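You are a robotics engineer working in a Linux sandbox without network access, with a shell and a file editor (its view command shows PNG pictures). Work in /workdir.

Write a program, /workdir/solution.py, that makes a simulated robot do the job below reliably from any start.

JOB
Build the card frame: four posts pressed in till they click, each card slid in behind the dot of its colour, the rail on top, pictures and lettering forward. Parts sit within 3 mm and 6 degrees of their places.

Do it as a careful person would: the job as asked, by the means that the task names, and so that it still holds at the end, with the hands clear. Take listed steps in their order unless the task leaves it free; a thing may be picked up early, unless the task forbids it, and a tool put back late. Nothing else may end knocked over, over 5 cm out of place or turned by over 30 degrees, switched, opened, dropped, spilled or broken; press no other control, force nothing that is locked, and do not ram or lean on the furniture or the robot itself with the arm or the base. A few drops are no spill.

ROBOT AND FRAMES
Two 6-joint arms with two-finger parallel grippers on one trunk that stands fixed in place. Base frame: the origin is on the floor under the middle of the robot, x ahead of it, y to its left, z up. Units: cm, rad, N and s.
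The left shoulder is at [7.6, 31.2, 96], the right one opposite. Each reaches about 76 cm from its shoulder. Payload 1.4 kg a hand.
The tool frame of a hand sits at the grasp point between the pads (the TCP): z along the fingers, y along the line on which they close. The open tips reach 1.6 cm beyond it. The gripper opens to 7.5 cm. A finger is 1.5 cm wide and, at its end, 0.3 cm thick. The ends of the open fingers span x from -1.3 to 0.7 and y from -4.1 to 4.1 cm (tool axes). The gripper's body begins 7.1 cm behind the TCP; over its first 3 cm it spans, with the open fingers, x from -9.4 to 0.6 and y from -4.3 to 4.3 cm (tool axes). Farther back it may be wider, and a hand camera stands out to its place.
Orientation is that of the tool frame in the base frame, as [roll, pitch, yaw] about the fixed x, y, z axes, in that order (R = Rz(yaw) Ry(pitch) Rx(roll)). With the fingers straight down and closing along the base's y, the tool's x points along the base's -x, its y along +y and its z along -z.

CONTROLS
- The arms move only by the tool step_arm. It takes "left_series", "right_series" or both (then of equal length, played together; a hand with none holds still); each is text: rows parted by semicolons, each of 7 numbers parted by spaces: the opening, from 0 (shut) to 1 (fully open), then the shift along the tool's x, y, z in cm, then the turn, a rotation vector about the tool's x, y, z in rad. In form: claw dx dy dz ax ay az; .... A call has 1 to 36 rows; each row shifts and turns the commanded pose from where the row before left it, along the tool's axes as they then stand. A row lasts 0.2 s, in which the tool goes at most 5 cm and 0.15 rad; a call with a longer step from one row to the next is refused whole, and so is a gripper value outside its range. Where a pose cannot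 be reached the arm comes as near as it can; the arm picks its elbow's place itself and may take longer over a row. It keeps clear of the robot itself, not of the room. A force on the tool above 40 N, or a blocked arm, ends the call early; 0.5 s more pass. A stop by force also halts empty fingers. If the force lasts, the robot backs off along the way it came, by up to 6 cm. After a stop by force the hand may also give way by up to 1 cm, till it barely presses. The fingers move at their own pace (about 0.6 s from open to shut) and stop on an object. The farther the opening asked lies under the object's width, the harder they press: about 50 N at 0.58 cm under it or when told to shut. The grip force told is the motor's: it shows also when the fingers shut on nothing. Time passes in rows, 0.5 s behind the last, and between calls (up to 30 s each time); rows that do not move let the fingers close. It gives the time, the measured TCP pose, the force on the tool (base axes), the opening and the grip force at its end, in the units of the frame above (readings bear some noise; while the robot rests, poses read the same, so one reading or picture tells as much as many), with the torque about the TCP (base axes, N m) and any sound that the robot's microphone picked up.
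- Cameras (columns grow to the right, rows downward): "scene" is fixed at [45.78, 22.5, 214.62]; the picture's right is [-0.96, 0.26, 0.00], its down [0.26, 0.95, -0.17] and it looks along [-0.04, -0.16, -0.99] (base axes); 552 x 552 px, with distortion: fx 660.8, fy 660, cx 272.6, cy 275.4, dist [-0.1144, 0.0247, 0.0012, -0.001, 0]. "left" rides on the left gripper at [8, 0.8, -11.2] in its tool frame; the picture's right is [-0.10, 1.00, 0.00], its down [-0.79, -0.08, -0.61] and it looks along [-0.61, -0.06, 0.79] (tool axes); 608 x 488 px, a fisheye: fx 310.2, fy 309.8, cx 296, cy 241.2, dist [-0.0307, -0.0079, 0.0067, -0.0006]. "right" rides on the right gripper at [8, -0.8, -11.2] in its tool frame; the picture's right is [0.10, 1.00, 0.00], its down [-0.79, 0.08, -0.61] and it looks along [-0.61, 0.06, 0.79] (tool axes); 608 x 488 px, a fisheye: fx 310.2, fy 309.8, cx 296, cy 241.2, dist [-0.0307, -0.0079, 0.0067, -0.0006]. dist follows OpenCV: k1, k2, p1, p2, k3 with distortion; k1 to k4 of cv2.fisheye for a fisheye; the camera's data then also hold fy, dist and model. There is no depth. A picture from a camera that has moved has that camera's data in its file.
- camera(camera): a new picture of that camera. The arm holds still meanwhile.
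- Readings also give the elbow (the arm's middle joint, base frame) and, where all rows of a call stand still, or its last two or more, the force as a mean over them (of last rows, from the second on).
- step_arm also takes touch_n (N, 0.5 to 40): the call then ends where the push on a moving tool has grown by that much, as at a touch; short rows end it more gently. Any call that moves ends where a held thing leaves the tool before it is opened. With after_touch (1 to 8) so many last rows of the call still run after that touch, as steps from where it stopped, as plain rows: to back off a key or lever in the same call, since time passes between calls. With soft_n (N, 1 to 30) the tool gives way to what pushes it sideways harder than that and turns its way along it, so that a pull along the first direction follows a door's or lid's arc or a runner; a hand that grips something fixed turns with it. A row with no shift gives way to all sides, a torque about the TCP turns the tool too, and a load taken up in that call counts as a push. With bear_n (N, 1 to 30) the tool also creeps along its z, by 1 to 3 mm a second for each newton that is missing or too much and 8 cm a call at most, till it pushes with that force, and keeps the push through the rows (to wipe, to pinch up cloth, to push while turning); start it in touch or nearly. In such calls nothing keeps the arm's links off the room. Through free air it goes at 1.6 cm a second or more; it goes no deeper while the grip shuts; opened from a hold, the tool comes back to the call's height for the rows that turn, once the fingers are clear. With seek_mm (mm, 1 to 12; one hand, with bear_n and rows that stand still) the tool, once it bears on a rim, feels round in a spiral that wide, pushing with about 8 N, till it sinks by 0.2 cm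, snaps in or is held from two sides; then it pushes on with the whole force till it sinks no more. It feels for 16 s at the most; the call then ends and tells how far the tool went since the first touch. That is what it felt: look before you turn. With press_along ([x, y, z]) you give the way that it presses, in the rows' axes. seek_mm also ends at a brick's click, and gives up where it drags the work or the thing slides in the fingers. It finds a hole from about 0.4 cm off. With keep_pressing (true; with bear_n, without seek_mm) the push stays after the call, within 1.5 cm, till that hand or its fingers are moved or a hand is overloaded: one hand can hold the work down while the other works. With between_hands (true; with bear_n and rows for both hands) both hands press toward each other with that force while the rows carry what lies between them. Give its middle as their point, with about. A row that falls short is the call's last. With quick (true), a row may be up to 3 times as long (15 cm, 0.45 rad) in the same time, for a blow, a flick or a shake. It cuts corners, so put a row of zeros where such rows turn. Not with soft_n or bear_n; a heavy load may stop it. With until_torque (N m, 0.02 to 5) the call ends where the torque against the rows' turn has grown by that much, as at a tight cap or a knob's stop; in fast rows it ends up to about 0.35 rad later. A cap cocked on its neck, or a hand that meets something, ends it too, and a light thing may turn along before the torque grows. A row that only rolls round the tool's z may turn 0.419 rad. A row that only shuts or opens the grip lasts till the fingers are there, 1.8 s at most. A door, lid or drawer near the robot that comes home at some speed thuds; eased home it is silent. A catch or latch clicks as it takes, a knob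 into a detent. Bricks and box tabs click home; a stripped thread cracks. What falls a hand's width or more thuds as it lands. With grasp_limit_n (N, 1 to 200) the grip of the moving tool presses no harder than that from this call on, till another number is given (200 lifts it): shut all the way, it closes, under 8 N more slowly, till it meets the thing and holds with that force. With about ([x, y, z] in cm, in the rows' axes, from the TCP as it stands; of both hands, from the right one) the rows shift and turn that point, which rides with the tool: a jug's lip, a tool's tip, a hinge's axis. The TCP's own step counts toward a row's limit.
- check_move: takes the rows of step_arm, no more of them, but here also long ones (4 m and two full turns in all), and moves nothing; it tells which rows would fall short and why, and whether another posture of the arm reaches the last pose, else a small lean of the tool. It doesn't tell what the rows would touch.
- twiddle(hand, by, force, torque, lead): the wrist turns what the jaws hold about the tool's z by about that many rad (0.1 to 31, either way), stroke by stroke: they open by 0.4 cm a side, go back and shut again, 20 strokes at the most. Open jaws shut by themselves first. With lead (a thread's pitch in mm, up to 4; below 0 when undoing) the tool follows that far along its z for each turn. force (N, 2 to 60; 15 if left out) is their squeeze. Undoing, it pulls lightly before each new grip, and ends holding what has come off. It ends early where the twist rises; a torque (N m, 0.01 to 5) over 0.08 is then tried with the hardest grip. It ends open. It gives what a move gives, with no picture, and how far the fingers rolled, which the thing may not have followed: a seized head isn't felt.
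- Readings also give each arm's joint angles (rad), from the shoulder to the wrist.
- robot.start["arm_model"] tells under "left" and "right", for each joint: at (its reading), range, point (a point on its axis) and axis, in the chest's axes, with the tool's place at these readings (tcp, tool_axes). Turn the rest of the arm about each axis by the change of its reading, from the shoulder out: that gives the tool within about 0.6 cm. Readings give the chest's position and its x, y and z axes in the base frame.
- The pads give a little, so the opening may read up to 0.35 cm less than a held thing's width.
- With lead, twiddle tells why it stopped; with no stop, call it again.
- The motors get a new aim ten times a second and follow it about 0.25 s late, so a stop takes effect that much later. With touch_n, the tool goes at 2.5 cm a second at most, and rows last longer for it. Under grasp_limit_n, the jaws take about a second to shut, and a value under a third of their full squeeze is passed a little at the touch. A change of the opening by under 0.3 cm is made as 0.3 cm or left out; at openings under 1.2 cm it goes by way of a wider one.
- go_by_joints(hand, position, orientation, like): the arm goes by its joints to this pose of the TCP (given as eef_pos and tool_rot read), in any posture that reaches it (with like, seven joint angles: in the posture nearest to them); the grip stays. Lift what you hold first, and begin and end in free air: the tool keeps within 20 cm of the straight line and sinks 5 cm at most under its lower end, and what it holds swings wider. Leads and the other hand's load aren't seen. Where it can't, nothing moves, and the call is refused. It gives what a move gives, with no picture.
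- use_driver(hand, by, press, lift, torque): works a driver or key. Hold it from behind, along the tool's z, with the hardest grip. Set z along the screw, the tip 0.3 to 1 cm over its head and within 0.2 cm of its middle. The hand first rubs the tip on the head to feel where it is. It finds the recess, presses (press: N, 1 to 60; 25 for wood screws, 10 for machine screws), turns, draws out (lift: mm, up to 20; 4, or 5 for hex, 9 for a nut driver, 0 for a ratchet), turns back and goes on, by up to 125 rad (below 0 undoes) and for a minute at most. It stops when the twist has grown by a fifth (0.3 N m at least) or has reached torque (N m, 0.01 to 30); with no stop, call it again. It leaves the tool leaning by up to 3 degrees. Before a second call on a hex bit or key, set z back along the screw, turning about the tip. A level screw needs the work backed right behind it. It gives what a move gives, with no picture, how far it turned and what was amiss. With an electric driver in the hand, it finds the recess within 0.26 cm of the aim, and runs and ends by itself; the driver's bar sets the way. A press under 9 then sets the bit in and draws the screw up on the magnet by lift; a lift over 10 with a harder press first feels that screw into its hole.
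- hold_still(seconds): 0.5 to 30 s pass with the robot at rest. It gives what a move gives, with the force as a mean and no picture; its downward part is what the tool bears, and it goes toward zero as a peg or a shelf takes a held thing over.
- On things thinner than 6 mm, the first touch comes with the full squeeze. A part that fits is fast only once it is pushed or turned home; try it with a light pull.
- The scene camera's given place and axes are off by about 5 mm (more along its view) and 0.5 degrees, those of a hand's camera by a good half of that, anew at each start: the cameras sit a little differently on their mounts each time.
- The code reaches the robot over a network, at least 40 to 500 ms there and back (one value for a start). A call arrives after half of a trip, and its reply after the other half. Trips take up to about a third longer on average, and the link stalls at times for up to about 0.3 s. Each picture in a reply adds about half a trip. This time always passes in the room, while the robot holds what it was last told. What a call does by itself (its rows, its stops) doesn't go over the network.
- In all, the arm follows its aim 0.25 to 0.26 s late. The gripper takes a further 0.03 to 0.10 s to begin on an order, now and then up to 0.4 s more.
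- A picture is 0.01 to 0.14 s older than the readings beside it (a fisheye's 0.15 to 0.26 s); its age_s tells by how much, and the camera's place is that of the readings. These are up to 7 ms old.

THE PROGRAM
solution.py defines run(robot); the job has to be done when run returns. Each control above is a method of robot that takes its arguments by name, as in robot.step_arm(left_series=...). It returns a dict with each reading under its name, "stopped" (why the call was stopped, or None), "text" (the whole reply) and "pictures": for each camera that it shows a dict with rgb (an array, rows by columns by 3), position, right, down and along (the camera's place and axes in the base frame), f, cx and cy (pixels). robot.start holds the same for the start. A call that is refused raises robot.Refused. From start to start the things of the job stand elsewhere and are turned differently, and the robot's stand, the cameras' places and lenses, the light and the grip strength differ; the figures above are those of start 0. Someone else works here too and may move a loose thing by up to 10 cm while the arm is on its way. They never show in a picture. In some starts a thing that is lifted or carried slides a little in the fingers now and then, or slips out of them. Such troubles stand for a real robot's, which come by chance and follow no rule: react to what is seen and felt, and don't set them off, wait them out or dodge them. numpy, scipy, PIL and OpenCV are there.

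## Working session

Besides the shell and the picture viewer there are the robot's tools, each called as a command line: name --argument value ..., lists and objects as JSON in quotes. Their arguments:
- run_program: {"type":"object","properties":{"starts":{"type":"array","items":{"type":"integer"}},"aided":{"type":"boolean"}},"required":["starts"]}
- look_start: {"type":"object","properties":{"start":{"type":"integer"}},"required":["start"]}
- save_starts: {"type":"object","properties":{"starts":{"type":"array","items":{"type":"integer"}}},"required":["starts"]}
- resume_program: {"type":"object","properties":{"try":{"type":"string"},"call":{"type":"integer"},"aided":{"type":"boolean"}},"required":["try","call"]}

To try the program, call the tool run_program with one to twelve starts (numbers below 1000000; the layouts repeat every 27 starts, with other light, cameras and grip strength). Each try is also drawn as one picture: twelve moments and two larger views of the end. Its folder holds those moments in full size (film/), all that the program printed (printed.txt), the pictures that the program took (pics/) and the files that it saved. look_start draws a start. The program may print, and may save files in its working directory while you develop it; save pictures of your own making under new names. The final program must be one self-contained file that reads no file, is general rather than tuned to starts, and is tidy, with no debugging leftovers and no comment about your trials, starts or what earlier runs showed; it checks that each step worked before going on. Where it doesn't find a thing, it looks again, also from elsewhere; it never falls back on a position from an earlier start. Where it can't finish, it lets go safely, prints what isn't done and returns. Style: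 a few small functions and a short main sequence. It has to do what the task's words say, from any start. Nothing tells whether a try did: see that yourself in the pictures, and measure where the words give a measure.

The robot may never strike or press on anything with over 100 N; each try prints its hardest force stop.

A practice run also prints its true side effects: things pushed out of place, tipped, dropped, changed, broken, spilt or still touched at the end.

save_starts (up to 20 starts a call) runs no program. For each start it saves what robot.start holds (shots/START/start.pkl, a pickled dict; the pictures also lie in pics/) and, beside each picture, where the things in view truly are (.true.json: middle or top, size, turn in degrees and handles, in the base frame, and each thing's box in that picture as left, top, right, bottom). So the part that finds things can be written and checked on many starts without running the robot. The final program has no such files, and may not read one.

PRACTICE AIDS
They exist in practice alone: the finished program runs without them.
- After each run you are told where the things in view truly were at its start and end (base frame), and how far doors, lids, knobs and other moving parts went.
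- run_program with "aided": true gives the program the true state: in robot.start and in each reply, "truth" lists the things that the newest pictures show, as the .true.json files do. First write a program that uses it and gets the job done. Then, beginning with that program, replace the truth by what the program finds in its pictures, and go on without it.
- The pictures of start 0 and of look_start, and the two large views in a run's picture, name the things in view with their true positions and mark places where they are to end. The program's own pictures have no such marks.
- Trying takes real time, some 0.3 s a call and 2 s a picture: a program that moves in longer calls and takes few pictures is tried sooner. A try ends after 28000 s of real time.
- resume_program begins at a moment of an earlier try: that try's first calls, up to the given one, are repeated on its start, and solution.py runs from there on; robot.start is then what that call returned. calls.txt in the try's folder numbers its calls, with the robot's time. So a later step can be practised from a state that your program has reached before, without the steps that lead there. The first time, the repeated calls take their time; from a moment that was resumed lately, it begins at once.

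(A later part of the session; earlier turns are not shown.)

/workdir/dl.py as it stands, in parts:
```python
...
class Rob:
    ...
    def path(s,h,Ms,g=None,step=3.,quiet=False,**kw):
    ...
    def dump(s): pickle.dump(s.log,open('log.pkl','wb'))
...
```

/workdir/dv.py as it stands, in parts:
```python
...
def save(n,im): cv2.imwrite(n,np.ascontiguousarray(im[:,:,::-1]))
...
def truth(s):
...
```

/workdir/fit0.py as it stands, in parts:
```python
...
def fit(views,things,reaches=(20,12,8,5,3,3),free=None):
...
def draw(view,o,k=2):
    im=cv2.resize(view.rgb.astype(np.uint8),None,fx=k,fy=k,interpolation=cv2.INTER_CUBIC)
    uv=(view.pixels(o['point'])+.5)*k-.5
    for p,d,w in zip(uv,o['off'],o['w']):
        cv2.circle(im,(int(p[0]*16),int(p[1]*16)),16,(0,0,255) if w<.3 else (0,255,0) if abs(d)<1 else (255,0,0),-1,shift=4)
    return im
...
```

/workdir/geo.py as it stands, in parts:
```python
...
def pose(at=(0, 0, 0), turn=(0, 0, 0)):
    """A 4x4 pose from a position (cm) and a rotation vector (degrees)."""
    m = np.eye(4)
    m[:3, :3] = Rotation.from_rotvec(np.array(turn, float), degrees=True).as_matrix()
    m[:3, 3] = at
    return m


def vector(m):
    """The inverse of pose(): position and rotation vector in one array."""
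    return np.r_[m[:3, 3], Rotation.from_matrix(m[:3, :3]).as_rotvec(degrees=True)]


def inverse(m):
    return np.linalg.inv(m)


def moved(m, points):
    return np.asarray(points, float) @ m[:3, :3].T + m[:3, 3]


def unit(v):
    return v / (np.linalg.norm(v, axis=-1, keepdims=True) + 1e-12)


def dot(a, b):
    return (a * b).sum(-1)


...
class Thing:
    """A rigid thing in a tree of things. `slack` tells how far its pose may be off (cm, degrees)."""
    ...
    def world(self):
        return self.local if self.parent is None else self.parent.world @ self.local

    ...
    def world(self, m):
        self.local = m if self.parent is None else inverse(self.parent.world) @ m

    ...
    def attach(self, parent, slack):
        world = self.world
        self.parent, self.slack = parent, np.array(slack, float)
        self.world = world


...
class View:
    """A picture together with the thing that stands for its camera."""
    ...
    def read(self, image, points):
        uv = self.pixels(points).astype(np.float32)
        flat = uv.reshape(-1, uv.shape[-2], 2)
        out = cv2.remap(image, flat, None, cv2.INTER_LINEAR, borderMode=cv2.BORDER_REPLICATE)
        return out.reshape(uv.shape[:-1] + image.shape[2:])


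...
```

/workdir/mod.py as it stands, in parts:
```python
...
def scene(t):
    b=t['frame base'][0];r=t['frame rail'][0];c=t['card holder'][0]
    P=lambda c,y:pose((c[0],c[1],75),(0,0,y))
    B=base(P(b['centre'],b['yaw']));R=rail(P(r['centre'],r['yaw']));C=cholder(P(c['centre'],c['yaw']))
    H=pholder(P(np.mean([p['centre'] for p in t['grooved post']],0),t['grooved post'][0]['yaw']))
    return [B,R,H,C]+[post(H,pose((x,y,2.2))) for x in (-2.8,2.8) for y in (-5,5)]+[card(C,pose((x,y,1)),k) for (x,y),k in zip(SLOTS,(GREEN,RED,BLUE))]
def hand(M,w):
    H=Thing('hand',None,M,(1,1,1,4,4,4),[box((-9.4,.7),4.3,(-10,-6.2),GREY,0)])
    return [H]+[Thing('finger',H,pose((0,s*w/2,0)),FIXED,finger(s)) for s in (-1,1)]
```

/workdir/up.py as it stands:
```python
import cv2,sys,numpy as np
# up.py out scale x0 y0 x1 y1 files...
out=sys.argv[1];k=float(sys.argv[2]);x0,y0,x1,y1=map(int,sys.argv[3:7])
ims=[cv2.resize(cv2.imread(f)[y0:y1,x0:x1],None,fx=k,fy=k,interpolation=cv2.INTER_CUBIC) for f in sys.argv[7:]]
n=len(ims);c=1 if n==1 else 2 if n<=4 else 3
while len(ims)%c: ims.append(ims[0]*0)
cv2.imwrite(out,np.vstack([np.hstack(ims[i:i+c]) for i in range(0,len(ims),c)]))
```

View /workdir/v/a.png

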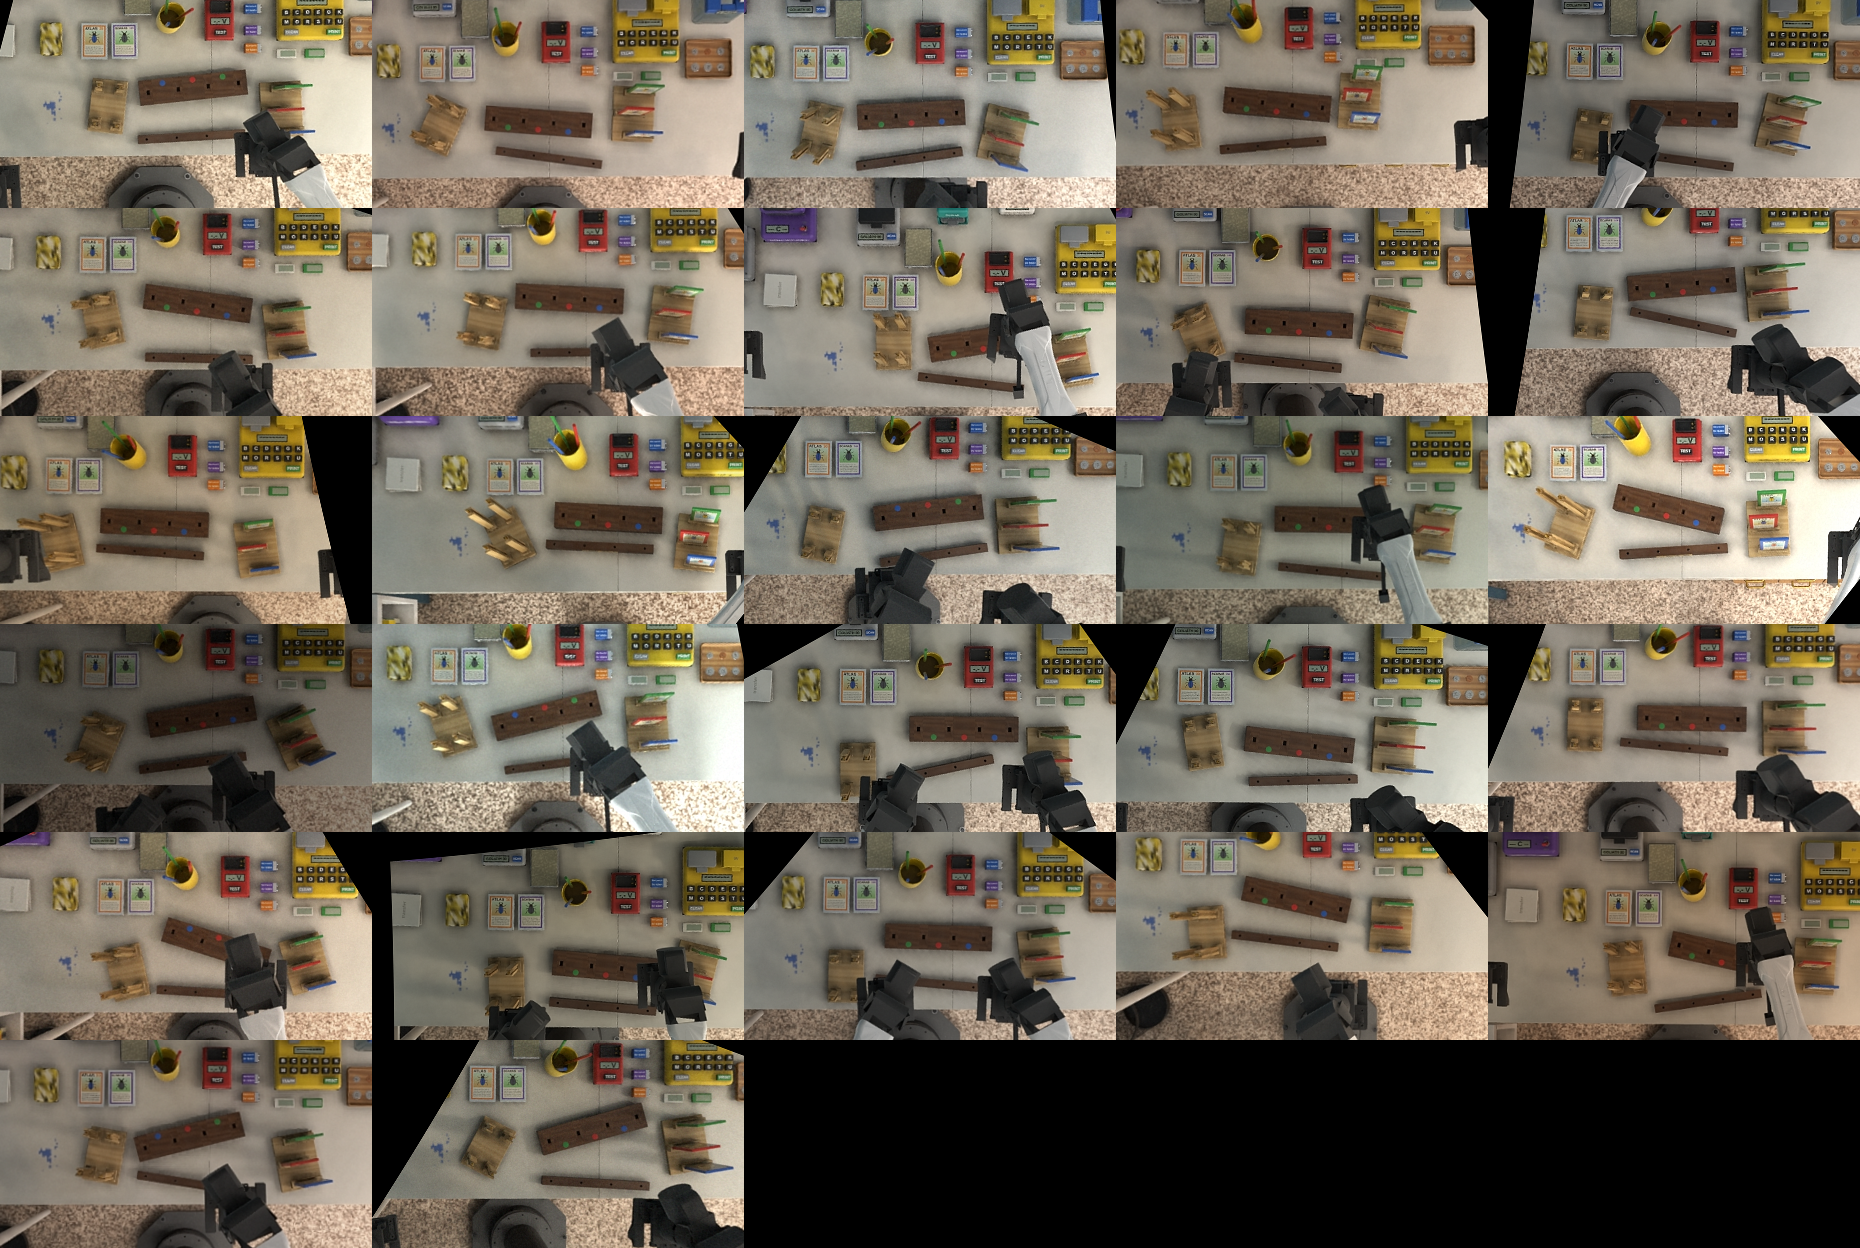

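```bash
cd /workdir && cat > kin.py <<'E'
from geo import *

# ---------------------------------------------------------------- kinematics

LINKS = [((0, 0, 0), 2), ((2, 0, 0), 1), ((0, 0, 26.4), 1), ((24.5, 0, 6), 1), ((0, 0, -7.4), 0), ((0, 0, 0), 2)]
FLANGE = pose((-4.4, 0, -16.63), (0, 180, 0))
STIFFNESS = np.array([140, 140, 140, 17.5, 17.5, 17.5])     # N cm per degree
FRICTION = np.array([0.22, 0.8, 0.5, 0.35, 0.3, 0.25])      # degrees by which a joint trails its order


def forward(shoulder, q):
    """The tool's pose for six joint angles (degrees), and its Jacobian."""
    m, axes = pose(shoulder), []
    for (offset, axis), angle in zip(LINKS, q):
        m = m @ pose(offset, np.eye(3)[axis] * angle)
        axes.append((m[:3, 3], m[:3, axis]))
    m = m @ FLANGE
    return m, np.array([[*np.radians(np.cross(a, m[:3, 3] - p)), *a] for p, a in axes]).T


def joints(shoulder, m):
    """Joint angles for one or many tool poses, and the room left to the arm's limits (about degrees)."""
    x, y, z, at = np.moveaxis(m[..., :3, :], -1, 0)
    wrist = at - 4.4 * x - 16.63 * z - shoulder
    radial = unit(wrist * (1, 1, 0))
    across = np.cross((0, 0, 1), radial)
    pitch = np.arctan2(-dot(z, radial), -z[..., 2])
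    r, h = dot(wrist, radial) - 2 + 7.4 * np.sin(pitch), wrist[..., 2] + 7.4 * np.cos(pitch)
    span, upper, lower = np.hypot(r, h), 26.4, np.hypot(24.5, 6)
    q2 = np.arctan2(r, h) - np.arccos(np.clip((upper ** 2 + span ** 2 - lower ** 2) / (2 * upper * span), -1, 1))
    q3 = np.arccos(np.clip((span ** 2 - upper ** 2 - lower ** 2) / (2 * upper * lower), -1, 1)) - np.arctan2(24.5, 6)
    q = np.degrees(np.stack([np.arctan2(wrist[..., 1], wrist[..., 0]), q2, q3, pitch - q2 - q3,
                             np.arcsin(np.clip(dot(z, across), -1, 1)),
                             np.arctan2(-dot(x, across), dot(y, across))], -1))
    room = np.minimum(q - (-100, -88, -80, -178, -88, -118), (100, 118, 85, -2, 88, 118) - q).min(-1)
    return q, np.minimum(room, 3 * (upper + lower - span))


def twist(a, b):
    """The shift and turn, in the base frame's axes, that lead from pose a to pose b."""
    return np.r_[b[:3, 3] - a[:3, 3], vector(b @ inverse(a))[3:]]


def twisted(m, t):
    out = pose(turn=t[3:]) @ m
    out[:3, 3] = m[:3, 3] + t[:3]
    return out


def raised(m, height):
    return pose((0, 0, height)) @ m


def tool(at, yaw=0, tilt=0):
    """Fingers down, turned by yaw, then tilted; a positive tilt lowers the camera's side."""
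    return pose(at, (0, 0, yaw)) @ pose(turn=(0, 180 - tilt, 0))
E
cat > arm.py <<'E'
from kin import *
from mod import *


class Arm:
    """One arm. Its `hand` is where the tool truly is: the readings, corrected by what the camera has shown."""

    def __init__(self, robot, side):
        self.robot, self.side = robot, side
        self.shoulder = np.add(robot.start["chest position"], (6, 30 if side == "left" else -30, 0))
        self.hand, *self.fingers = hand(np.eye(4), 7.5)
        self.sightings, self.weights = [], []
        self.note(robot.start)
        picture = robot.start["pictures"][side]
        self.camera = Thing("camera", self.hand, inverse(self.hand.world) @ camera_pose(picture), FIXED)
        self.order, self.opening, self.sag = self.q.copy(), self.width, np.zeros(6)

    def note(self, reply):
        self.reply = reply
        m = pose(reply[self.side + "_eef_pos"])
        m[:3, :3] = Rotation.from_euler("xyz", reply[self.side + "_tool_rot"]).as_matrix()
        self.q, self.width = joints(self.shoulder, m)[0], reply[self.side + "_grip_width"]
        self.hand.world = twisted(m, self.error(self.q))
        for finger, side in zip(self.fingers, (-1, 1)):
            finger.local = pose((0, side * self.width / 2, 0))

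    def likeness(self, a, b):
        """Covariance of the readings' errors in two sightings (number, joint angles, Jacobian)."""
        near = np.exp(-((a[1] - b[1]) ** 2).sum() / 5000)
        recent = np.exp(-abs(a[0] - b[0]) / 2 - ((a[1] - b[1]) ** 2).sum() / 500)
        lasting = np.diag([0.5, 0.5, 0.1, 0.1, 0.1, 0.2])
        return a[2] @ b[2].T * (2 + 0.3 * near + 0.04 * recent) + lasting * (1 + 0.1 * near + 0.02 * recent)

    def error(self, q):
        """How far the tool truly lies from where it is read, regressed on the sightings."""
        here = (len(self.sightings) - 1, q, forward(self.shoulder, q)[1])
        return sum((self.likeness(here, s) @ w for s, w in zip(self.sightings, self.weights)), np.zeros(6))

    def learn(self):
        m, jacobian = forward(self.shoulder, self.q)
        number = self.sightings[-1][0] + 1 if self.sightings else 0
        self.sightings.append((len(self.sightings), self.q, jacobian, twist(m, self.hand.world)))
        k = np.block([[self.likeness(a, b) for b in self.sightings] for a in self.sightings])
        errors = np.concatenate([s[3] for s in self.sightings])
        self.weights = np.linalg.solve(k + 1e-5 * np.eye(len(k)), errors).reshape(-1, 6)

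    def aim(self, goal):
        """The joint readings at which the tool will truly be at the goal."""
        q = joints(self.shoulder, goal)[0]
        for _ in range(3):
            q = joints(self.shoulder, twisted(goal, -self.error(q)))[0]
        return q

    def drive(self, orders, speed=4.0, **options):
        """Run through these joint orders, at most `speed` cm a row."""
        rows, at = [], forward(self.shoulder, self.order)[0]
        for order in orders:
            jacobians = [forward(self.shoulder, q)[1] for q in np.linspace(self.order, order, 4)]
            size = max(np.linalg.norm((j @ (order - self.order)).reshape(2, 3), axis=1) @ np.diag([1 / speed, 1 / 7]).max(0) * 0
                       + max(np.linalg.norm((j @ (order - self.order)).reshape(2, 3), axis=1) / (speed, min(7, 3 * speed))) for j in jacobians)
            for q in np.linspace(self.order, order, int(size) + 2)[1:]:
                m = forward(self.shoulder, q)[0]
                step, at = vector(inverse(at) @ m), m
                rows.append(" ".join(f"{v:.5f}" for v in [self.opening / 7.5, *step[:3], *np.radians(step[3:])]))
            self.order = order
        for i in range(0, len(rows), 36):
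            self.note(self.robot.step_arm(**{self.side + "_series": ";".join(rows[i:i + 36])}, **options))
            if self.reply["stopped"] or "out of reach" in self.reply["text"]:
                print("STOP", self.reply["text"][:200])
                self.order = self.q.copy()
                return False
        return True

    def move(self, goal, straight=True, speed=4.0):
        way, start = twist(self.hand.world, goal), self.hand.world
        count = int(np.linalg.norm(way[:3]) / 2 + np.linalg.norm(way[3:]) / 10) + 1 if straight else 1
        qs = [self.q] + [self.aim(twisted(start, way * s)) for s in np.linspace(0, 1, count + 1)[1:]]
        lag, orders = self.order - self.q - self.sag, []
        for a, b in zip(qs, qs[1:]):
            lag = np.clip(lag + 4 * (b - a), -FRICTION, FRICTION)
            orders.append(b + self.sag + lag)
        self.drive(orders, speed)
        self.sag += 0.3 * np.clip(qs[-1] - self.q, -0.5, 0.5)

    def nudge(self, goal, point):
        """One fine step toward the goal; what counts is where `point` (in the tool's frame) gets."""
        step = self.aim(goal) - self.q
        step[3:] *= abs(step[3:]) > 0.6
        m, jacobian = forward(self.shoulder, self.q)
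        jacobian = jacobian[:3] + np.radians(np.cross(jacobian[3:].T, m[:3, :3] @ point)).T
        miss = moved(goal, point) - moved(self.hand.world, point) - jacobian[:, 3:] @ step[3:]
        step[:3] = np.linalg.solve(jacobian[:, :3].T @ jacobian[:, :3] + 1e-3 * np.eye(3), jacobian[:, :3].T @ miss)
        step *= abs(step) > 0.025
        way, lag = np.sign(step), self.order - self.q - self.sag
        self.drive([self.order + step + way * np.maximum(0.8 * FRICTION - way * lag, 0.1 * FRICTION)], 1.0)

    def settle(self, goal, point=(0, 0, 0), within=0.05, tries=8):
        for n in range(tries):
            miss = moved(goal, point) - moved(self.hand.world, point)
            if np.linalg.norm(miss * (1, 1, 0.5)) < within and np.linalg.norm(twist(self.hand.world, goal)[3:]) < 1.2:
                break
            self.nudge(goal, point)
        return n, (moved(goal, point) - moved(self.hand.world, point)).round(2)

    def grip(self, width, **options):
        self.opening = width
        self.drive([self.order] * 2, **options)

    def press(self, q, force, point):
        """Order the joints beyond q so that `point` pushes with this force (base frame, N)."""
        m, jacobian = forward(self.shoulder, q)
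        wrench = np.r_[force, np.radians(np.cross(m[:3, :3] @ point, force))]
        self.drive([q + self.sag + np.degrees(jacobian.T @ wrench) / STIFFNESS], 1.0)


def camera_pose(picture):
    m = pose(picture["position"])
    m[:3, :3] = Rotation.from_matrix(np.array([picture[k] for k in ("right", "down", "along")]).T).as_matrix()
    return m
E
cat > ex.py <<'E'
"""experiment helpers"""
import sys,pickle
from arm import *
from fit0 import *
LOG=open('log.txt','w')
def log(*a): print(*a,file=LOG,flush=True)
N=[0]
def look(A,things,free=(),reaches=(20,12,8,5,3,3),tag='',learn=True):
    p=A.robot.camera(camera=A.side)['pictures'][A.side]
    v=View(p,A.camera);before=A.hand.world
    for t in A.fingers:
        for s in t.solids: s.edges=s.edges[:0]
    o=fit([v],things+[A.hand]+A.fingers,reaches,free=[A.hand]+list(free))[0]
    if learn: A.learn()
    N[0]+=1;dv.save('%02d_%s.png'%(N[0],tag),draw(v,o))
    pickle.dump((p,[(t.name,t.world) for t in things],A.hand.world,A.q,A.width,A.camera.local),open('%02d.pkl'%N[0],'wb'))
    log('look',N[0],tag,'%.2f'%((abs(o['off'])<1)&(o['w']>.3)).mean(),len(o['w']),'jump',twist(before,A.hand.world).round(2))
E
cat > solution.py <<'E'
import sys; sys.path.insert(0,'/workdir')
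from ex import *
def run(robot):
    A=Arm(robot,'left');things=scene(dv.truth(2));B,R,H,C=things[:4];P=things[4:8]
    A.move(tool((36,22,99),-10,10),False);look(A,things,reaches=(30,20,12,8,5,3),tag='s');look(A,things,things[:4],(5,3,3),tag='s')
    for p,sx,tilt in ((P[0],-12.6,15),(P[2],-4.2,20)):
        G=tool((-0,-.5,9.0),90,tilt)
        A.opening=4
        A.move(raised(p.world@G,8),False);look(A,things,[H],tag='above')
        A.move(raised(p.world@G,3.5));look(A,things,[H],tag='near');log(A.settle(raised(p.world@G,3.5),within=.1))
        A.move(p.world@G,speed=1.5);log(A.settle(p.world@G,within=.08));look(A,things,[H],(8,5,3),tag='at');log(A.settle(p.world@G,within=.08))
        A.grip(0);log(A.reply['text']);look(A,things,[H],(8,5,3),tag='shut')
        p.attach(A.hand,(.2,.05,.2,.5,.5,.5));log('in hand',vector(inverse(p.local)))
        A.move(raised(A.hand.world,2.5),speed=1);look(A,things,[p,H],(8,5,3),tag='lift');log('in hand',vector(inverse(p.local)),A.width)
        A.move(raised(A.hand.world,12.5))
        goal=lambda z:B.world@pose((sx,0,2.2+z))@inverse(p.local)
        A.move(goal(15),False);A.move(goal(3));look(A,things,[p,B],tag='over');log('in hand',vector(inverse(p.local)))
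        A.move(goal(1.5),speed=1)
        for k in range(3):
            tip=moved(p.local,(0,0,-1.1));log(A.settle(goal(1.5),tip));look(A,things,[p,B],(8,5,3),tag='hover');log('rel',vector(inverse(B.world)@p.world))
        for z in (1.2,.9,.6,.3):
            A.nudge(goal(z),tip);log(z,'rel',vector(inverse(B.world)@p.world),A.reply['left_ft_force'],A.order-A.q)
        look(A,things,[p,B],(8,5,3),tag='in');log('rel',vector(inverse(B.world)@p.world))
        for F in (3,6,10,14,18,22,26,30):
            A.press(A.aim(goal(0)),(0,0,-F),tip);log(F,'rel',vector(inverse(B.world)@p.world),A.reply['left_ft_force'],A.order-A.q,[k for k in A.reply if 'sound' in k])
            if 'click' in A.reply['text']: log(A.reply['text']);break
        A.press(A.aim(goal(0)),(0,0,0),tip)
        look(A,things,[p,B],(8,5,3),tag='pressed');log('rel',vector(inverse(B.world)@p.world))
        if sx==-4.2:
            A.move(pose((0,-1,0))@A.hand.world,speed=.5);log(A.reply['left_ft_force'],A.order-A.q);B.slack*=5;p.attach(B,FIXED);look(A,things,[B],tag='drag');log(vector(B.world))
            A.move(pose((7,0,0))@A.hand.world,speed=.7);log(A.reply['left_ft_force'],A.order-A.q);B.world=pose((7,0,0))@B.world;look(A,things,[B],tag='drag');log(vector(B.world))
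        p.attach(B,(.03,.03,.1,.3,.3,.3))
        A.grip(3.5);A.move(raised(A.hand.world,7),speed=2);look(A,things,[p,B],tag='off');log('rel',vector(p.local))
E
```

```text
(no output)
```

run_program --starts '[2]' --aided true

```text
start 2: the program crashed; ended at 0 s after 0 calls; force stops 0; side effects: none; picture: runs/009_start2/film.png
truly, at the start (base frame, cm): frame base middle [46.5, 6.4, 76.1], turned -87.0 degrees; prize card middle [46.2, -21.9, 81.1], turned -103.0 degrees; prize card middle [41.0, -18.2, 81.1], turned -103.0 degrees; prize card middle [34.6, -19.2, 81.1], turned -103.0 degrees; frame rail middle [34.1, 6.9, 75.8], turned -82.0 degrees; grooved post middle [38.0, 35.7, 82.4], turned -103.0 degrees; grooved post middle [47.7, 33.4, 82.4], turned -103.0 degrees; grooved post middle [36.7, 30.2, 82.4], turned -103.0 degrees; grooved post middle [46.4, 28.0, 82.4], turned -103.0 degrees; card holder middle [40.7, -19.4, 76.3], turned -103.0 degrees; post holder middle [42.2, 31.8, 76.1], turned -103.0 degrees; block battery middle [58.5, -8.5, 75.8], turned -90.0 degrees; plastic drawer tag middle [57.0, -18.0, 75.3], turned -90.0 degrees; battery tester test button middle [62.7, 1.0, 77.8], slid to -0.0 (shut 0.0, open 0.3); block battery middle [63.5, -8.5, 75.8], turned -90.0 degrees; tag printer clear button middle [62.4, -18.2, 78.8], slid to -0.0 (shut 0.0, open 0.3)
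truly, at the end (base frame, cm): frame base middle [46.5, 6.4, 76.1], turned -87.0 degrees; prize card middle [46.2, -21.9, 81.1], turned -103.0 degrees; prize card middle [41.0, -18.2, 81.1], turned -103.0 degrees; prize card middle [34.6, -19.2, 81.1], turned -103.0 degrees; frame rail middle [34.1, 6.9, 75.8], turned -82.0 degrees; grooved post middle [38.0, 35.7, 82.4], turned -103.0 degrees; grooved post middle [47.7, 33.4, 82.4], turned -103.0 degrees; grooved post middle [36.7, 30.2, 82.4], turned -103.0 degrees; grooved post middle [46.4, 28.0, 82.4], turned -103.0 degrees; card holder middle [40.7, -19.4, 76.3], turned -103.0 degrees; post holder middle [42.2, 31.8, 76.1], turned -103.0 degrees; block battery middle [58.5, -8.5, 75.8], turned -90.0 degrees; plastic drawer tag middle [57.0, -18.0, 75.3], turned -90.0 degrees; battery tester test button middle [62.7, 1.0, 77.8], slid to -0.0 (shut 0.0, open 0.3); block battery middle [63.5, -8.5, 75.8], turned -90.0 degrees; tag printer clear button middle [62.4, -18.2, 78.8], slid to -0.0 (shut 0.0, open 0.3)
truly, parts that move: battery tester test button slides from 0 (shut) to 3 (open) mm: -0 at the start, -0 to -0 on the way, -0 at the end; tag printer clear button slides from 0 (shut) to 3 (open) mm: -0 at the start, -0 to -0 on the way, -0 at the end
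Traceback (most recent call last):
  File "solution.py", line 4, in run
    A=Arm(robot,'left');things=scene(dv.truth(2));B,R,H,C=things[:4];P=things[4:8]
                                     ~~~~~~~~^^^
  File "/workdir/dv.py", line 65, in truth
    d=json.load(open(f'shots/{s}/pics/000_{c}.true.json'))
                ~~~~^^^^^^^^^^^^^^^^^^^^^^^^^^^^^^^^^^^^^
FileNotFoundError: [Errno 2] No such file or directory: 'shots/2/pics/000_scene.true.json'
```

```bash
cd /workdir && cat runs/009_start2/log.txt | cut -c1-420
```

```text
(no output)
```

```bash
cd /workdir && sed -i "s#f'shots/{s}#f'/workdir/shots/{s}#" dv.py && python3 - <<'E'
s=open('arm.py').read()
a=s.index("            size = max(np.linalg.norm((j @");b=s.index("            for q in np.linspace(self.order, order, int(size)")
s=s[:a]+"""            steps = np.linalg.norm((np.array(jacobians) @ (order - self.order)).reshape(-1, 2, 3), axis=2)
            size = (steps / (speed, min(7, 3 * speed))).max()
"""+s[b:]
open('arm.py','w').write(s)
E
python3 -c "
from kin import *
M=tool((44,12,90),-10,20);q,r=joints(np.array([6,30,96]),M);print(q,r,vector(inverse(M)@forward((6,30,96),q)[0]))"
```

```text
[-25.92694559  25.87504648   0.79867838 -45.96368314   5.38537884
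  15.01107282] 33.6798766298717 [ 1.06581410e-12  2.73558953e-13 -3.41060513e-13  2.17516541e-14
  4.46099352e-13  4.16467800e-14]
```

run_program --starts '[2]' --aided true

```text
start 2: the program ran to its end; ended at 166 s after 132 calls; force stops 0; side effects: none; picture: runs/010_start2/film.png
truly, at the start (base frame, cm): frame base middle [46.5, 6.4, 76.1], turned -87.0 degrees; prize card middle [46.2, -21.9, 81.1], turned -103.0 degrees; prize card middle [41.0, -18.2, 81.1], turned -103.0 degrees; prize card middle [34.6, -19.2, 81.1], turned -103.0 degrees; frame rail middle [34.1, 6.9, 75.8], turned -82.0 degrees; grooved post middle [38.0, 35.7, 82.4], turned -103.0 degrees; grooved post middle [47.7, 33.4, 82.4], turned -103.0 degrees; grooved post middle [36.7, 30.2, 82.4], turned -103.0 degrees; grooved post middle [46.4, 28.0, 82.4], turned -103.0 degrees; card holder middle [40.7, -19.4, 76.3], turned -103.0 degrees; post holder middle [42.2, 31.8, 76.1], turned -103.0 degrees; block battery middle [58.5, -8.5, 75.8], turned -90.0 degrees; plastic drawer tag middle [57.0, -18.0, 75.3], turned -90.0 degrees; battery tester test button middle [62.7, 1.0, 77.8], slid to -0.0 (shut 0.0, open 0.3); block battery middle [63.5, -8.5, 75.8], turned -90.0 degrees; tag printer clear button middle [62.4, -18.2, 78.8], slid to -0.0 (shut 0.0, open 0.3)
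truly, at the end (base frame, cm): frame base middle [46.5, 6.4, 76.1], turned -87.0 degrees; prize card middle [46.2, -21.9, 81.1], turned -103.0 degrees; prize card middle [41.0, -18.2, 81.1], turned -103.0 degrees; prize card middle [34.6, -19.2, 81.1], turned -103.0 degrees; frame rail middle [34.1, 6.9, 75.8], turned -82.0 degrees; grooved post middle [45.9, 19.0, 82.5], turned -87.0 degrees; grooved post middle [47.7, 33.4, 82.4], turned -103.0 degrees; grooved post middle [52.6, 9.5, 81.4], turned -87.0 degrees; grooved post middle [46.4, 28.0, 82.4], turned -103.0 degrees; colored pencil middle [64.0, 16.4, 83.3], turned 0.0 degrees; colored pencil middle [66.5, 12.1, 83.3], turned 0.0 degrees; colored pencil middle [69.0, 16.5, 83.3], turned 0.0 degrees; battery tester test button middle [62.7, 1.0, 77.8], slid to -0.0 (shut 0.0, open 0.3); pencil cup middle [66.5, 15.0, 79.0], turned 0.0 degrees; battery tester middle [66.5, 1.0, 76.7], turned -90.0 degrees; block battery middle [58.5, -8.5, 75.8], turned -90.0 degrees
truly, parts that move: battery tester test button slides from 0 (shut) to 3 (open) mm: -0 at the start, -0 to -0 on the way, -0 at the end; tag printer clear button slides from 0 (shut) to 3 (open) mm: -0 at the start, -0 to -0 on the way, -0 at the end
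```

```bash
cd /workdir && cat runs/010_start2/log.txt | cut -c1-420
```

```text
look 1 s 0.81 1236 jump [ 0.53  0.56 -0.11  2.11  2.85  2.73]
look 2 s 0.88 1238 jump [-0.24  0.08  0.2   0.01 -0.39  0.01]
look 3 above 0.84 1097 jump [ 0.09 -0.16 -0.06 -0.46 -0.07  0.07]
look 4 near 0.86 983 jump [-0.01 -0.08 -0.06 -0.16 -0.22 -0.01]
(4, array([-0.08,  0.04, -0.02]))
(0, array([-0.05, -0.05, -0.06]))
look 5 at 0.89 882 jump [ 0.08  0.04 -0.   -0.04  0.07  0.08]
(7, array([ 0.06,  0.07, -0.03]))
time_s: 27.9
left_eef_pos: [37.25, 35.84, 86.5]
left_tool_rot: [3.124, 0.307, 2.876]
left_ft_force: [0.3, 0.1, 0.7]
left_mean force: [-0.17, 0.21, -0.26]
left_wrist_torque: [0.0, 0.02, -0.01]
left_grip_width: 1.61
left_grasp_force: 53.3
left_joint angles: [-0.188, 0.162, 0.0, 2.112, 0.581, 1.454, -0.433]
left_elbow: [12.2, 31.2, 122.1]
right_eef_pos: [27.17, -2.02, 97.13]
right_tool_rot: [3.131, -0.002, -3.138]
right_ft_force: [-1.1, -0.7, 0.6]
right_mean force: [0.04, -0.26, 0.11]
right_wrist_torque: [0.01, -0.03, 0.0]
right_grip_width: 7.5
right_grasp_force: 0.1
right_joint angles: [0.827, 0.412, 0.0, 1.361, 1.363, 1.564, 0.824]
right_elbow: [14.5, -20.8, 120.2]
left joints allow a turn about the tool's z of: [1.571, -2.618]
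chest position: [0.0, -0.01, 95.99]
chest axes: [[1.0, 0.0, 0.0], [0.0, 1.0, 0.0], [0.0, 0.0, 1.0]]
look 6 shut 0.91 809 jump [-0.11  0.18 -0.08  0.1   0.01  0.29]
in hand [  -0.063   -0.682    8.947 -120.136  118.922   15.87 ]
look 7 lift 0.86 883 jump [-0.02 -0.09 -0.03 -0.01  0.04 -0.26]
in hand [  -0.167   -0.685    8.933 -120.092  118.882   15.795] 1.61
look 8 over 0.86 674 jump [-0.18 -0.07  0.05 -0.   -0.18  0.02]
in hand [  -0.145   -0.674    8.93  -120.05   118.871   15.62 ]
(7, array([-0.2 ,  0.03, -0.1 ]))
look 9 hover 0.85 666 jump [-0.11 -0.03 -0.09  0.    0.23 -0.13]
rel [-12.525   0.02    3.718   0.207  -0.09   -0.145]
(2, array([ 0.  , -0.01, -0.03]))
look 10 hover 0.85 661 jump [ 0.15 -0.03  0.07 -0.07  0.01  0.01]
rel [-12.553   0.131   3.804   0.219  -0.132  -0.06 ]
(7, array([-0.09, -0.01, -0.  ]))
look 11 hover 0.86 664 jump [-0.02 -0.01  0.02  0.06 -0.09  0.13]
rel [-12.637   0.08    3.732   0.221  -0.116   0.092]
1.2 rel [-12.482  -0.07    3.394  -0.286   0.008  -0.044] [-4.0, 1.0, -0.8] [ 0.017  0.57  -0.561  0.037  0.102 -0.145]
0.9 rel [-12.566   0.012   3.18    0.113  -0.065   0.048] [3.2, -0.9, -1.0] [ 0.27  -0.61   0.254 -0.268  0.046 -0.109]
0.6 rel [-12.615  -0.008   2.969  -0.062  -0.124   0.094] [-3.5, 0.1, 0.2] [ 0.202  0.997 -0.891 -0.054  0.17  -0.053]
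0.3 rel [-12.584  -0.087   2.275  -0.172  -0.134   0.093] [-2.9, 0.4, 1.1] [ 0.248  0.912  0.033  0.025  0.188 -0.107]
look 12 in 0.86 665 jump [ 0.01  0.01  0.04  0.   -0.2  -0.03]
rel [-12.585  -0.051   2.309   0.038  -0.135   0.138]
3 rel [-12.587  -0.089   2.3    -0.077  -0.132   0.14 ] [-2.8, -0.3, 3.0] [-0.013  0.923  0.43   0.492  0.169 -0.269] []
6 rel [-12.528  -0.111   2.26   -0.075  -0.131   0.083] [0.7, -0.4, 6.0] [ 0.077  1.751  0.964  1.258  0.24  -0.34 ] []
10 rel [-12.469  -0.202   2.17   -0.25   -0.076  -0.129] [-1.5, 0.1, 9.2] [ 0.195  2.748  1.77   2.118  0.371 -0.303] []
14 rel [-12.617  -0.207   2.081  -0.365  -0.078   0.044] [1.1, -0.2, 12.7] [-0.028  3.794  2.495  3.079  0.524 -0.318] []
18 rel [-12.633  -0.382   1.993  -0.648   0.041   0.019] [1.9, -0.6, 15.3] [ 0.046  4.858  3.214  3.827  0.596 -0.414] []
22 rel [-12.643  -0.491   1.805  -0.875   0.154  -0.064] [3.2, -1.0, 19.1] [ 0.103  5.771  3.913  4.806  0.672 -0.433] []
26 rel [-12.718  -0.695   1.588  -1.214   0.27   -0.033] [-1.0, 0.1, 21.4] [ 0.096  6.757  4.436  5.774  0.766 -0.509] []
30 rel [-12.849  -0.866   1.322  -1.667   0.5     0.026] [1.2, -0.3, 25.0] [ 0.045  7.507  5.21   6.587  0.793 -0.553] []
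look 13 pressed 0.86 656 jump [-0.05 -0.   -0.07  0.07 -0.03 -0.02]
rel [-12.649  -0.02    2.213   0.072   0.098   0.223]
look 14 off 0.90 716 jump [-0.09  0.06 -0.06  0.01 -0.15  0.05]
rel [-12.651  -0.023   2.214   0.068   0.15    0.23 ]
look 15 above 0.85 1223 jump [-0.2   0.19 -0.03 -0.02 -0.16 -0.04]
look 16 near 0.82 1109 jump [ 0.11 -0.05  0.01 -0.    0.08 -0.09]
(0, array([-0.04, -0.02,  0.1 ]))
(0, array([-0.02,  0.05,  0.06]))
look 17 at 0.77 990 jump [0.03 0.12 0.01 0.   0.04 0.14]
(0, array([ 0.04, -0.06,  0.06]))
time_s: 94.5
left_eef_pos: [36.42, 30.2, 86.34]
left_tool_rot: [3.131, 0.389, 2.866]
left_ft_force: [0.6, -0.6, 2.5]
left_mean force: [1.09, 0.23, 2.49]
left_wrist_torque: [-0.04, 0.13, -0.01]
left_grip_width: 1.61
left_grasp_force: 52.7
left_joint angles: [-0.021, 0.051, 0.0, 2.26, 0.454, 1.47, -0.276]
left_elbow: [9.29, 30.1, 122.41]
right_eef_pos: [27.17, -2.02, 97.13]
right_tool_rot: [3.131, -0.002, -3.138]
right_ft_force: [0.9, 0.5, 0.1]
right_mean force: [0.02, -0.24, -0.28]
right_wrist_torque: [0.02, 0.0, 0.02]
right_grip_width: 7.5
right_grasp_force: 0.0
right_joint angles: [0.827, 0.412, 0.0, 1.361, 1.363, 1.564, 0.824]
right_elbow: [14.5, -20.8, 120.2]
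left joints allow a turn about the tool's z of: [1.745, -2.443]
chest position: [0.0, -0.01, 95.99]
chest axes: [[1.0, 0.0, 0.0], [0.0, 1.0, 0.0], [0.0, 0.0, 1.0]]
look 18 shut 0.77 985 jump [-0.01 -0.01  0.01  0.07 -0.15  0.05]
in hand [   0.02    -0.631    8.833 -116.867  116.641   20.397]
look 19 lift 0.79 1056 jump [-0.04 -0.08 -0.03  0.03  0.06 -0.18]
in hand [   0.01    -0.629    8.842 -116.868  116.641   20.381] 1.61
look 20 over 0.73 714 jump [-0.15  0.17  0.13  0.45 -0.25  0.34]
in hand [  -0.126   -0.622    8.894 -116.88   116.566   20.213]
(7, array([ 0.36, -0.12,  0.22]))
look 21 hover 0.79 712 jump [ 0.21 -0.07 -0.06 -0.31  0.34 -0.93]
rel [-4.276 -0.384  3.359 -0.923 -0.245 -0.344]
(7, array([-0.03,  0.02,  0.06]))
look 22 hover 0.83 693 jump [ 0.1   0.17  0.03  0.06 -0.15  0.22]
rel [-4.34   0.135  3.667  0.295  0.487 -0.331]
(7, array([ 0.09, -0.01,  0.08]))
look 23 hover 0.82 703 jump [-0.04 -0.04 -0.07  0.02  0.19  0.02]
rel [-4.188 -0.163  3.543 -0.06   0.663 -0.714]
1.2 rel [-4.345 -0.112  3.381 -0.068  0.546 -0.474] [2.8, -1.1, 0.4] [ 0.092 -0.71   0.327 -0.466  0.091  0.054]
0.9 rel [-4.192 -0.021  3.128  0.215  0.427 -0.589] [1.0, -0.2, 3.3] [-0.051  0.719  0.27  -0.466  0.039  0.032]
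0.6 rel [-4.201 -0.022  3.098  0.213  0.425 -0.59 ] [-4.1, 1.1, 1.3] [-0.063  1.435 -0.973 -0.398  0.043  0.044]
0.3 rel [-4.172 -0.023  3.018  0.215  0.425 -0.593] [1.2, 0.0, 9.7] [-0.027  1.919  0.781 -1.381  0.031  0.01 ]
look 24 in 0.85 688 jump [-0.    0.    0.14 -0.09 -0.16 -0.19]
rel [-4.128  0.007  3.157  0.381  0.328 -0.837]
3 rel [-4.232  0.012  3.146  0.27   0.226 -0.529] [0.6, 0.0, 7.7] [ 0.221  1.738  1.31  -0.5   -0.217  0.612] []
6 rel [-4.232 -0.002  3.085  0.488  0.05  -0.602] [1.7, -1.2, 11.7] [ 0.2    2.987  1.245  1.119 -0.202  0.624] []
10 rel [-4.244 -0.088  2.985  0.259  0.052 -0.597] [-2.5, 1.0, 14.0] [ 0.175  4.092  2.094  2.316 -0.148  0.533] []
14 rel [-4.236 -0.147  2.896  0.206  0.108 -0.579] [-0.8, -0.4, 17.5] [ 0.24   5.277  2.819  3.676 -0.253  0.383] []
18 rel [-4.298 -0.32   2.778 -0.194  0.221 -0.587] [-1.8, 0.8, 19.4] [ 0.221  6.342  3.721  4.661 -0.208  0.307] []
22 rel [-4.453 -0.627  2.534 -0.697  0.557 -0.466] [0.3, -0.9, 24.2] [ 0.279  7.412  4.336  5.702 -0.36   0.073] []
26 rel [-4.542 -0.847  2.059 -1.322  0.834 -0.481] [0.1, -0.3, 26.6] [ 0.28   8.002  5.161  6.959 -0.353 -0.009] []
30 rel [-4.531 -0.947  1.94  -1.503  0.83  -0.708] [-0.8, 0.0, 28.6] [ 0.295  9.155  5.871  8.324 -0.266  0.094] []
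look 25 pressed 0.84 690 jump [-0.04 -0.11 -0.03  0.09  0.01 -0.12]
rel [-4.142  0.001  3.176  0.499  0.123 -0.419]
[-2.5, 1.5, 0.6] [-0.272  1.277 -1.305  0.19   0.087  0.716]
look 26 drag 0.64 736 jump [-0.15  0.04 -0.    0.45 -0.27  1.14]
[ 46.569   6.471  75.      0.      0.    -86.893]
[-4.6, 1.3, -1.2] [ 0.127  1.052 -1.42   0.995  0.032 -0.314]
look 27 drag 0.39 547 jump [ 0.06 -0.12 -0.28  0.02 -0.43 -1.3 ]
[ 54.635   6.364  75.      0.      0.    -88.085]
look 28 off 0.35 539 jump [ 0.33 -0.47 -0.01  0.39 -0.97 -0.86]
rel [-3.551 -0.277  3.245  0.326  0.542 -0.503]
```

```bash
cd /workdir && ls runs/010_start2 | head -80 | tr '\n' ' '; grep -i -n -E "sound|click|heard" runs/010_start2/*.txt | head; sed -n 30,34p runs/010_start2/calls.txt | cut -c1-300; cd runs/010_start2; python3 ../../up.py ../../v/a.png 2 440 160 740 460 09_hover.png 12_in.png 13_pressed.png 23_hover.png 24_in.png 25_pressed.png
```

```text
01.pkl 01_s.png 02.pkl 02_s.png 03.pkl 03_above.png 04.pkl 04_near.png 05.pkl 05_at.png 06.pkl 06_shut.png 07.pkl 07_lift.png 08.pkl 08_over.png 09.pkl 09_hover.png 10.pkl 10_hover.png 11.pkl 11_hover.png 12.pkl 12_in.png 13.pkl 13_pressed.png 14.pkl 14_off.png 15.pkl 15_above.png 16.pkl 16_near.png 17.pkl 17_at.png 18.pkl 18_shut.png 19.pkl 19_lift.png 20.pkl 20_over.png 21.pkl 21_hover.png 22.pkl 22_hover.png 23.pkl 23_hover.png 24.pkl 24_in.png 25.pkl 25_pressed.png 26.pkl 26_drag.png 27.pkl 27_drag.png 28.pkl 28_off.png calls.txt film film.png log.txt pics printed.txt solution.py 30 39.7 s step_arm
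31 40.8 s step_arm
32 42.0 s step_arm
33 43.0 s step_arm
34 44.1 s step_arm
```

View /workdir/v/a.png

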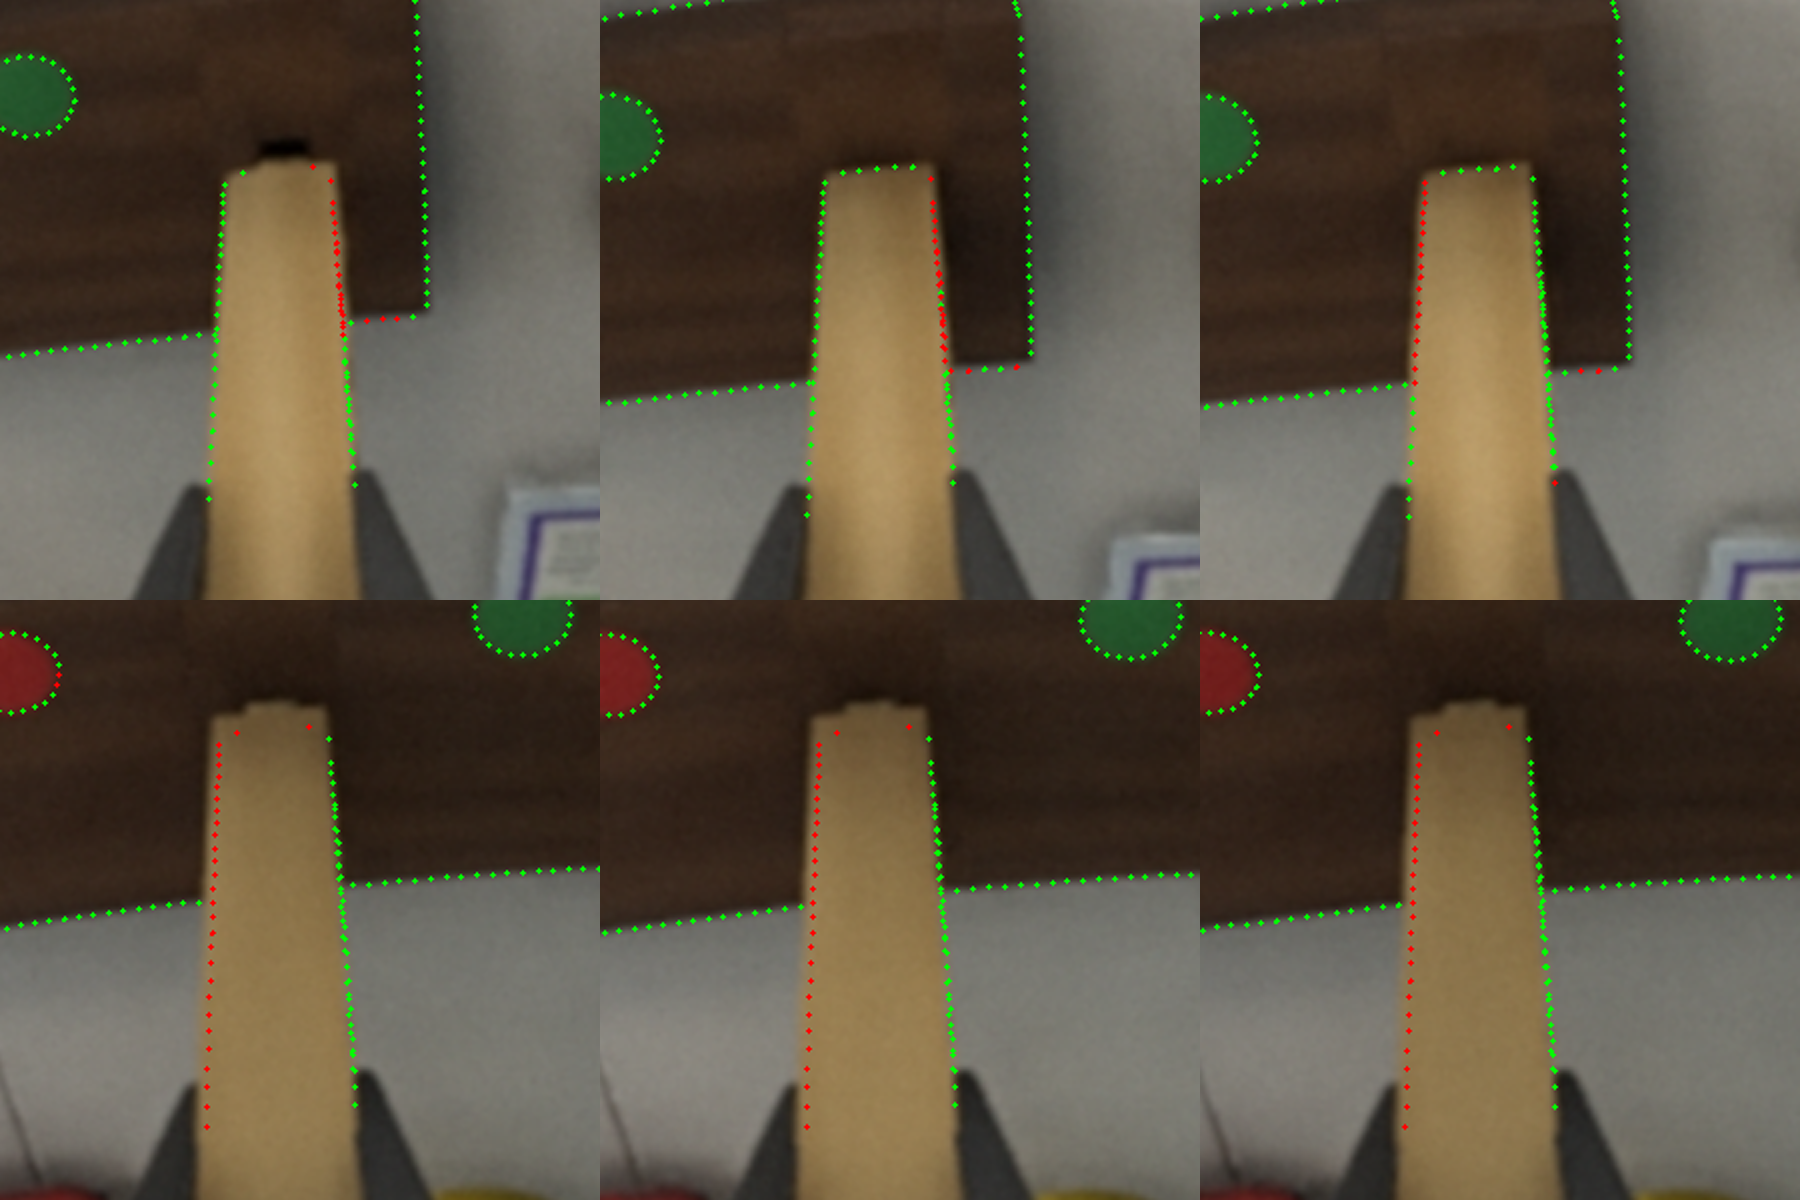

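```bash
cd /workdir && cat > solution.py <<'E'
import sys; sys.path.insert(0,'/workdir')
from ex import *
def run(robot):
    A=Arm(robot,'left');rng=np.random.default_rng(0);out=[]
    A.move(tool((36,22,99),-10,10),False)
    for M in (tool((46,18,94),0,15),tool((47,-3,94),0,40)):
        A.move(M,False)
        q0=A.aim(M);down=A.aim(raised(M,-1))-q0;log(q0,down)
        s=np.where(abs(down)>.05,np.sign(down),1)
        tip=np.array([9*np.sin(np.radians(25)),0,8.5])
        def ramp(a,b,n): return list(np.linspace(a,b,n+1)[1:])
        ways={'back4/3':lambda o:[o-4*s*FRICTION]*2+ramp(o-4*s*FRICTION,o,3),
              'back4/8':lambda o:[o-4*s*FRICTION]*2+ramp(o-4*s*FRICTION,o,8),
              'back6/2':lambda o:[o-6*s*FRICTION]*2+ramp(o-6*s*FRICTION,o,2),
              'dither':lambda o:[o+(-1)**k*s*FRICTION*a for k,a in enumerate(np.linspace(3,.5,12))]+[o],
              }
        for name,w in ways.items():
            L=[]
            for k in range(9):
                q=A.aim(pose(rng.uniform(-.15,.15,3))@M);o=q+(0 if name=='dither' else s*FRICTION)
                A.drive(w(o),4);L.append(np.r_[o-A.q,moved(forward(A.shoulder,A.q)[0],tip)-moved(forward(A.shoulder,q)[0],tip)])
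            L=np.array(L)[1:];log(name,'lag',L.mean(0).round(2),'\n   std',L.std(0).round(3))
E
```

```text
(no output)
```

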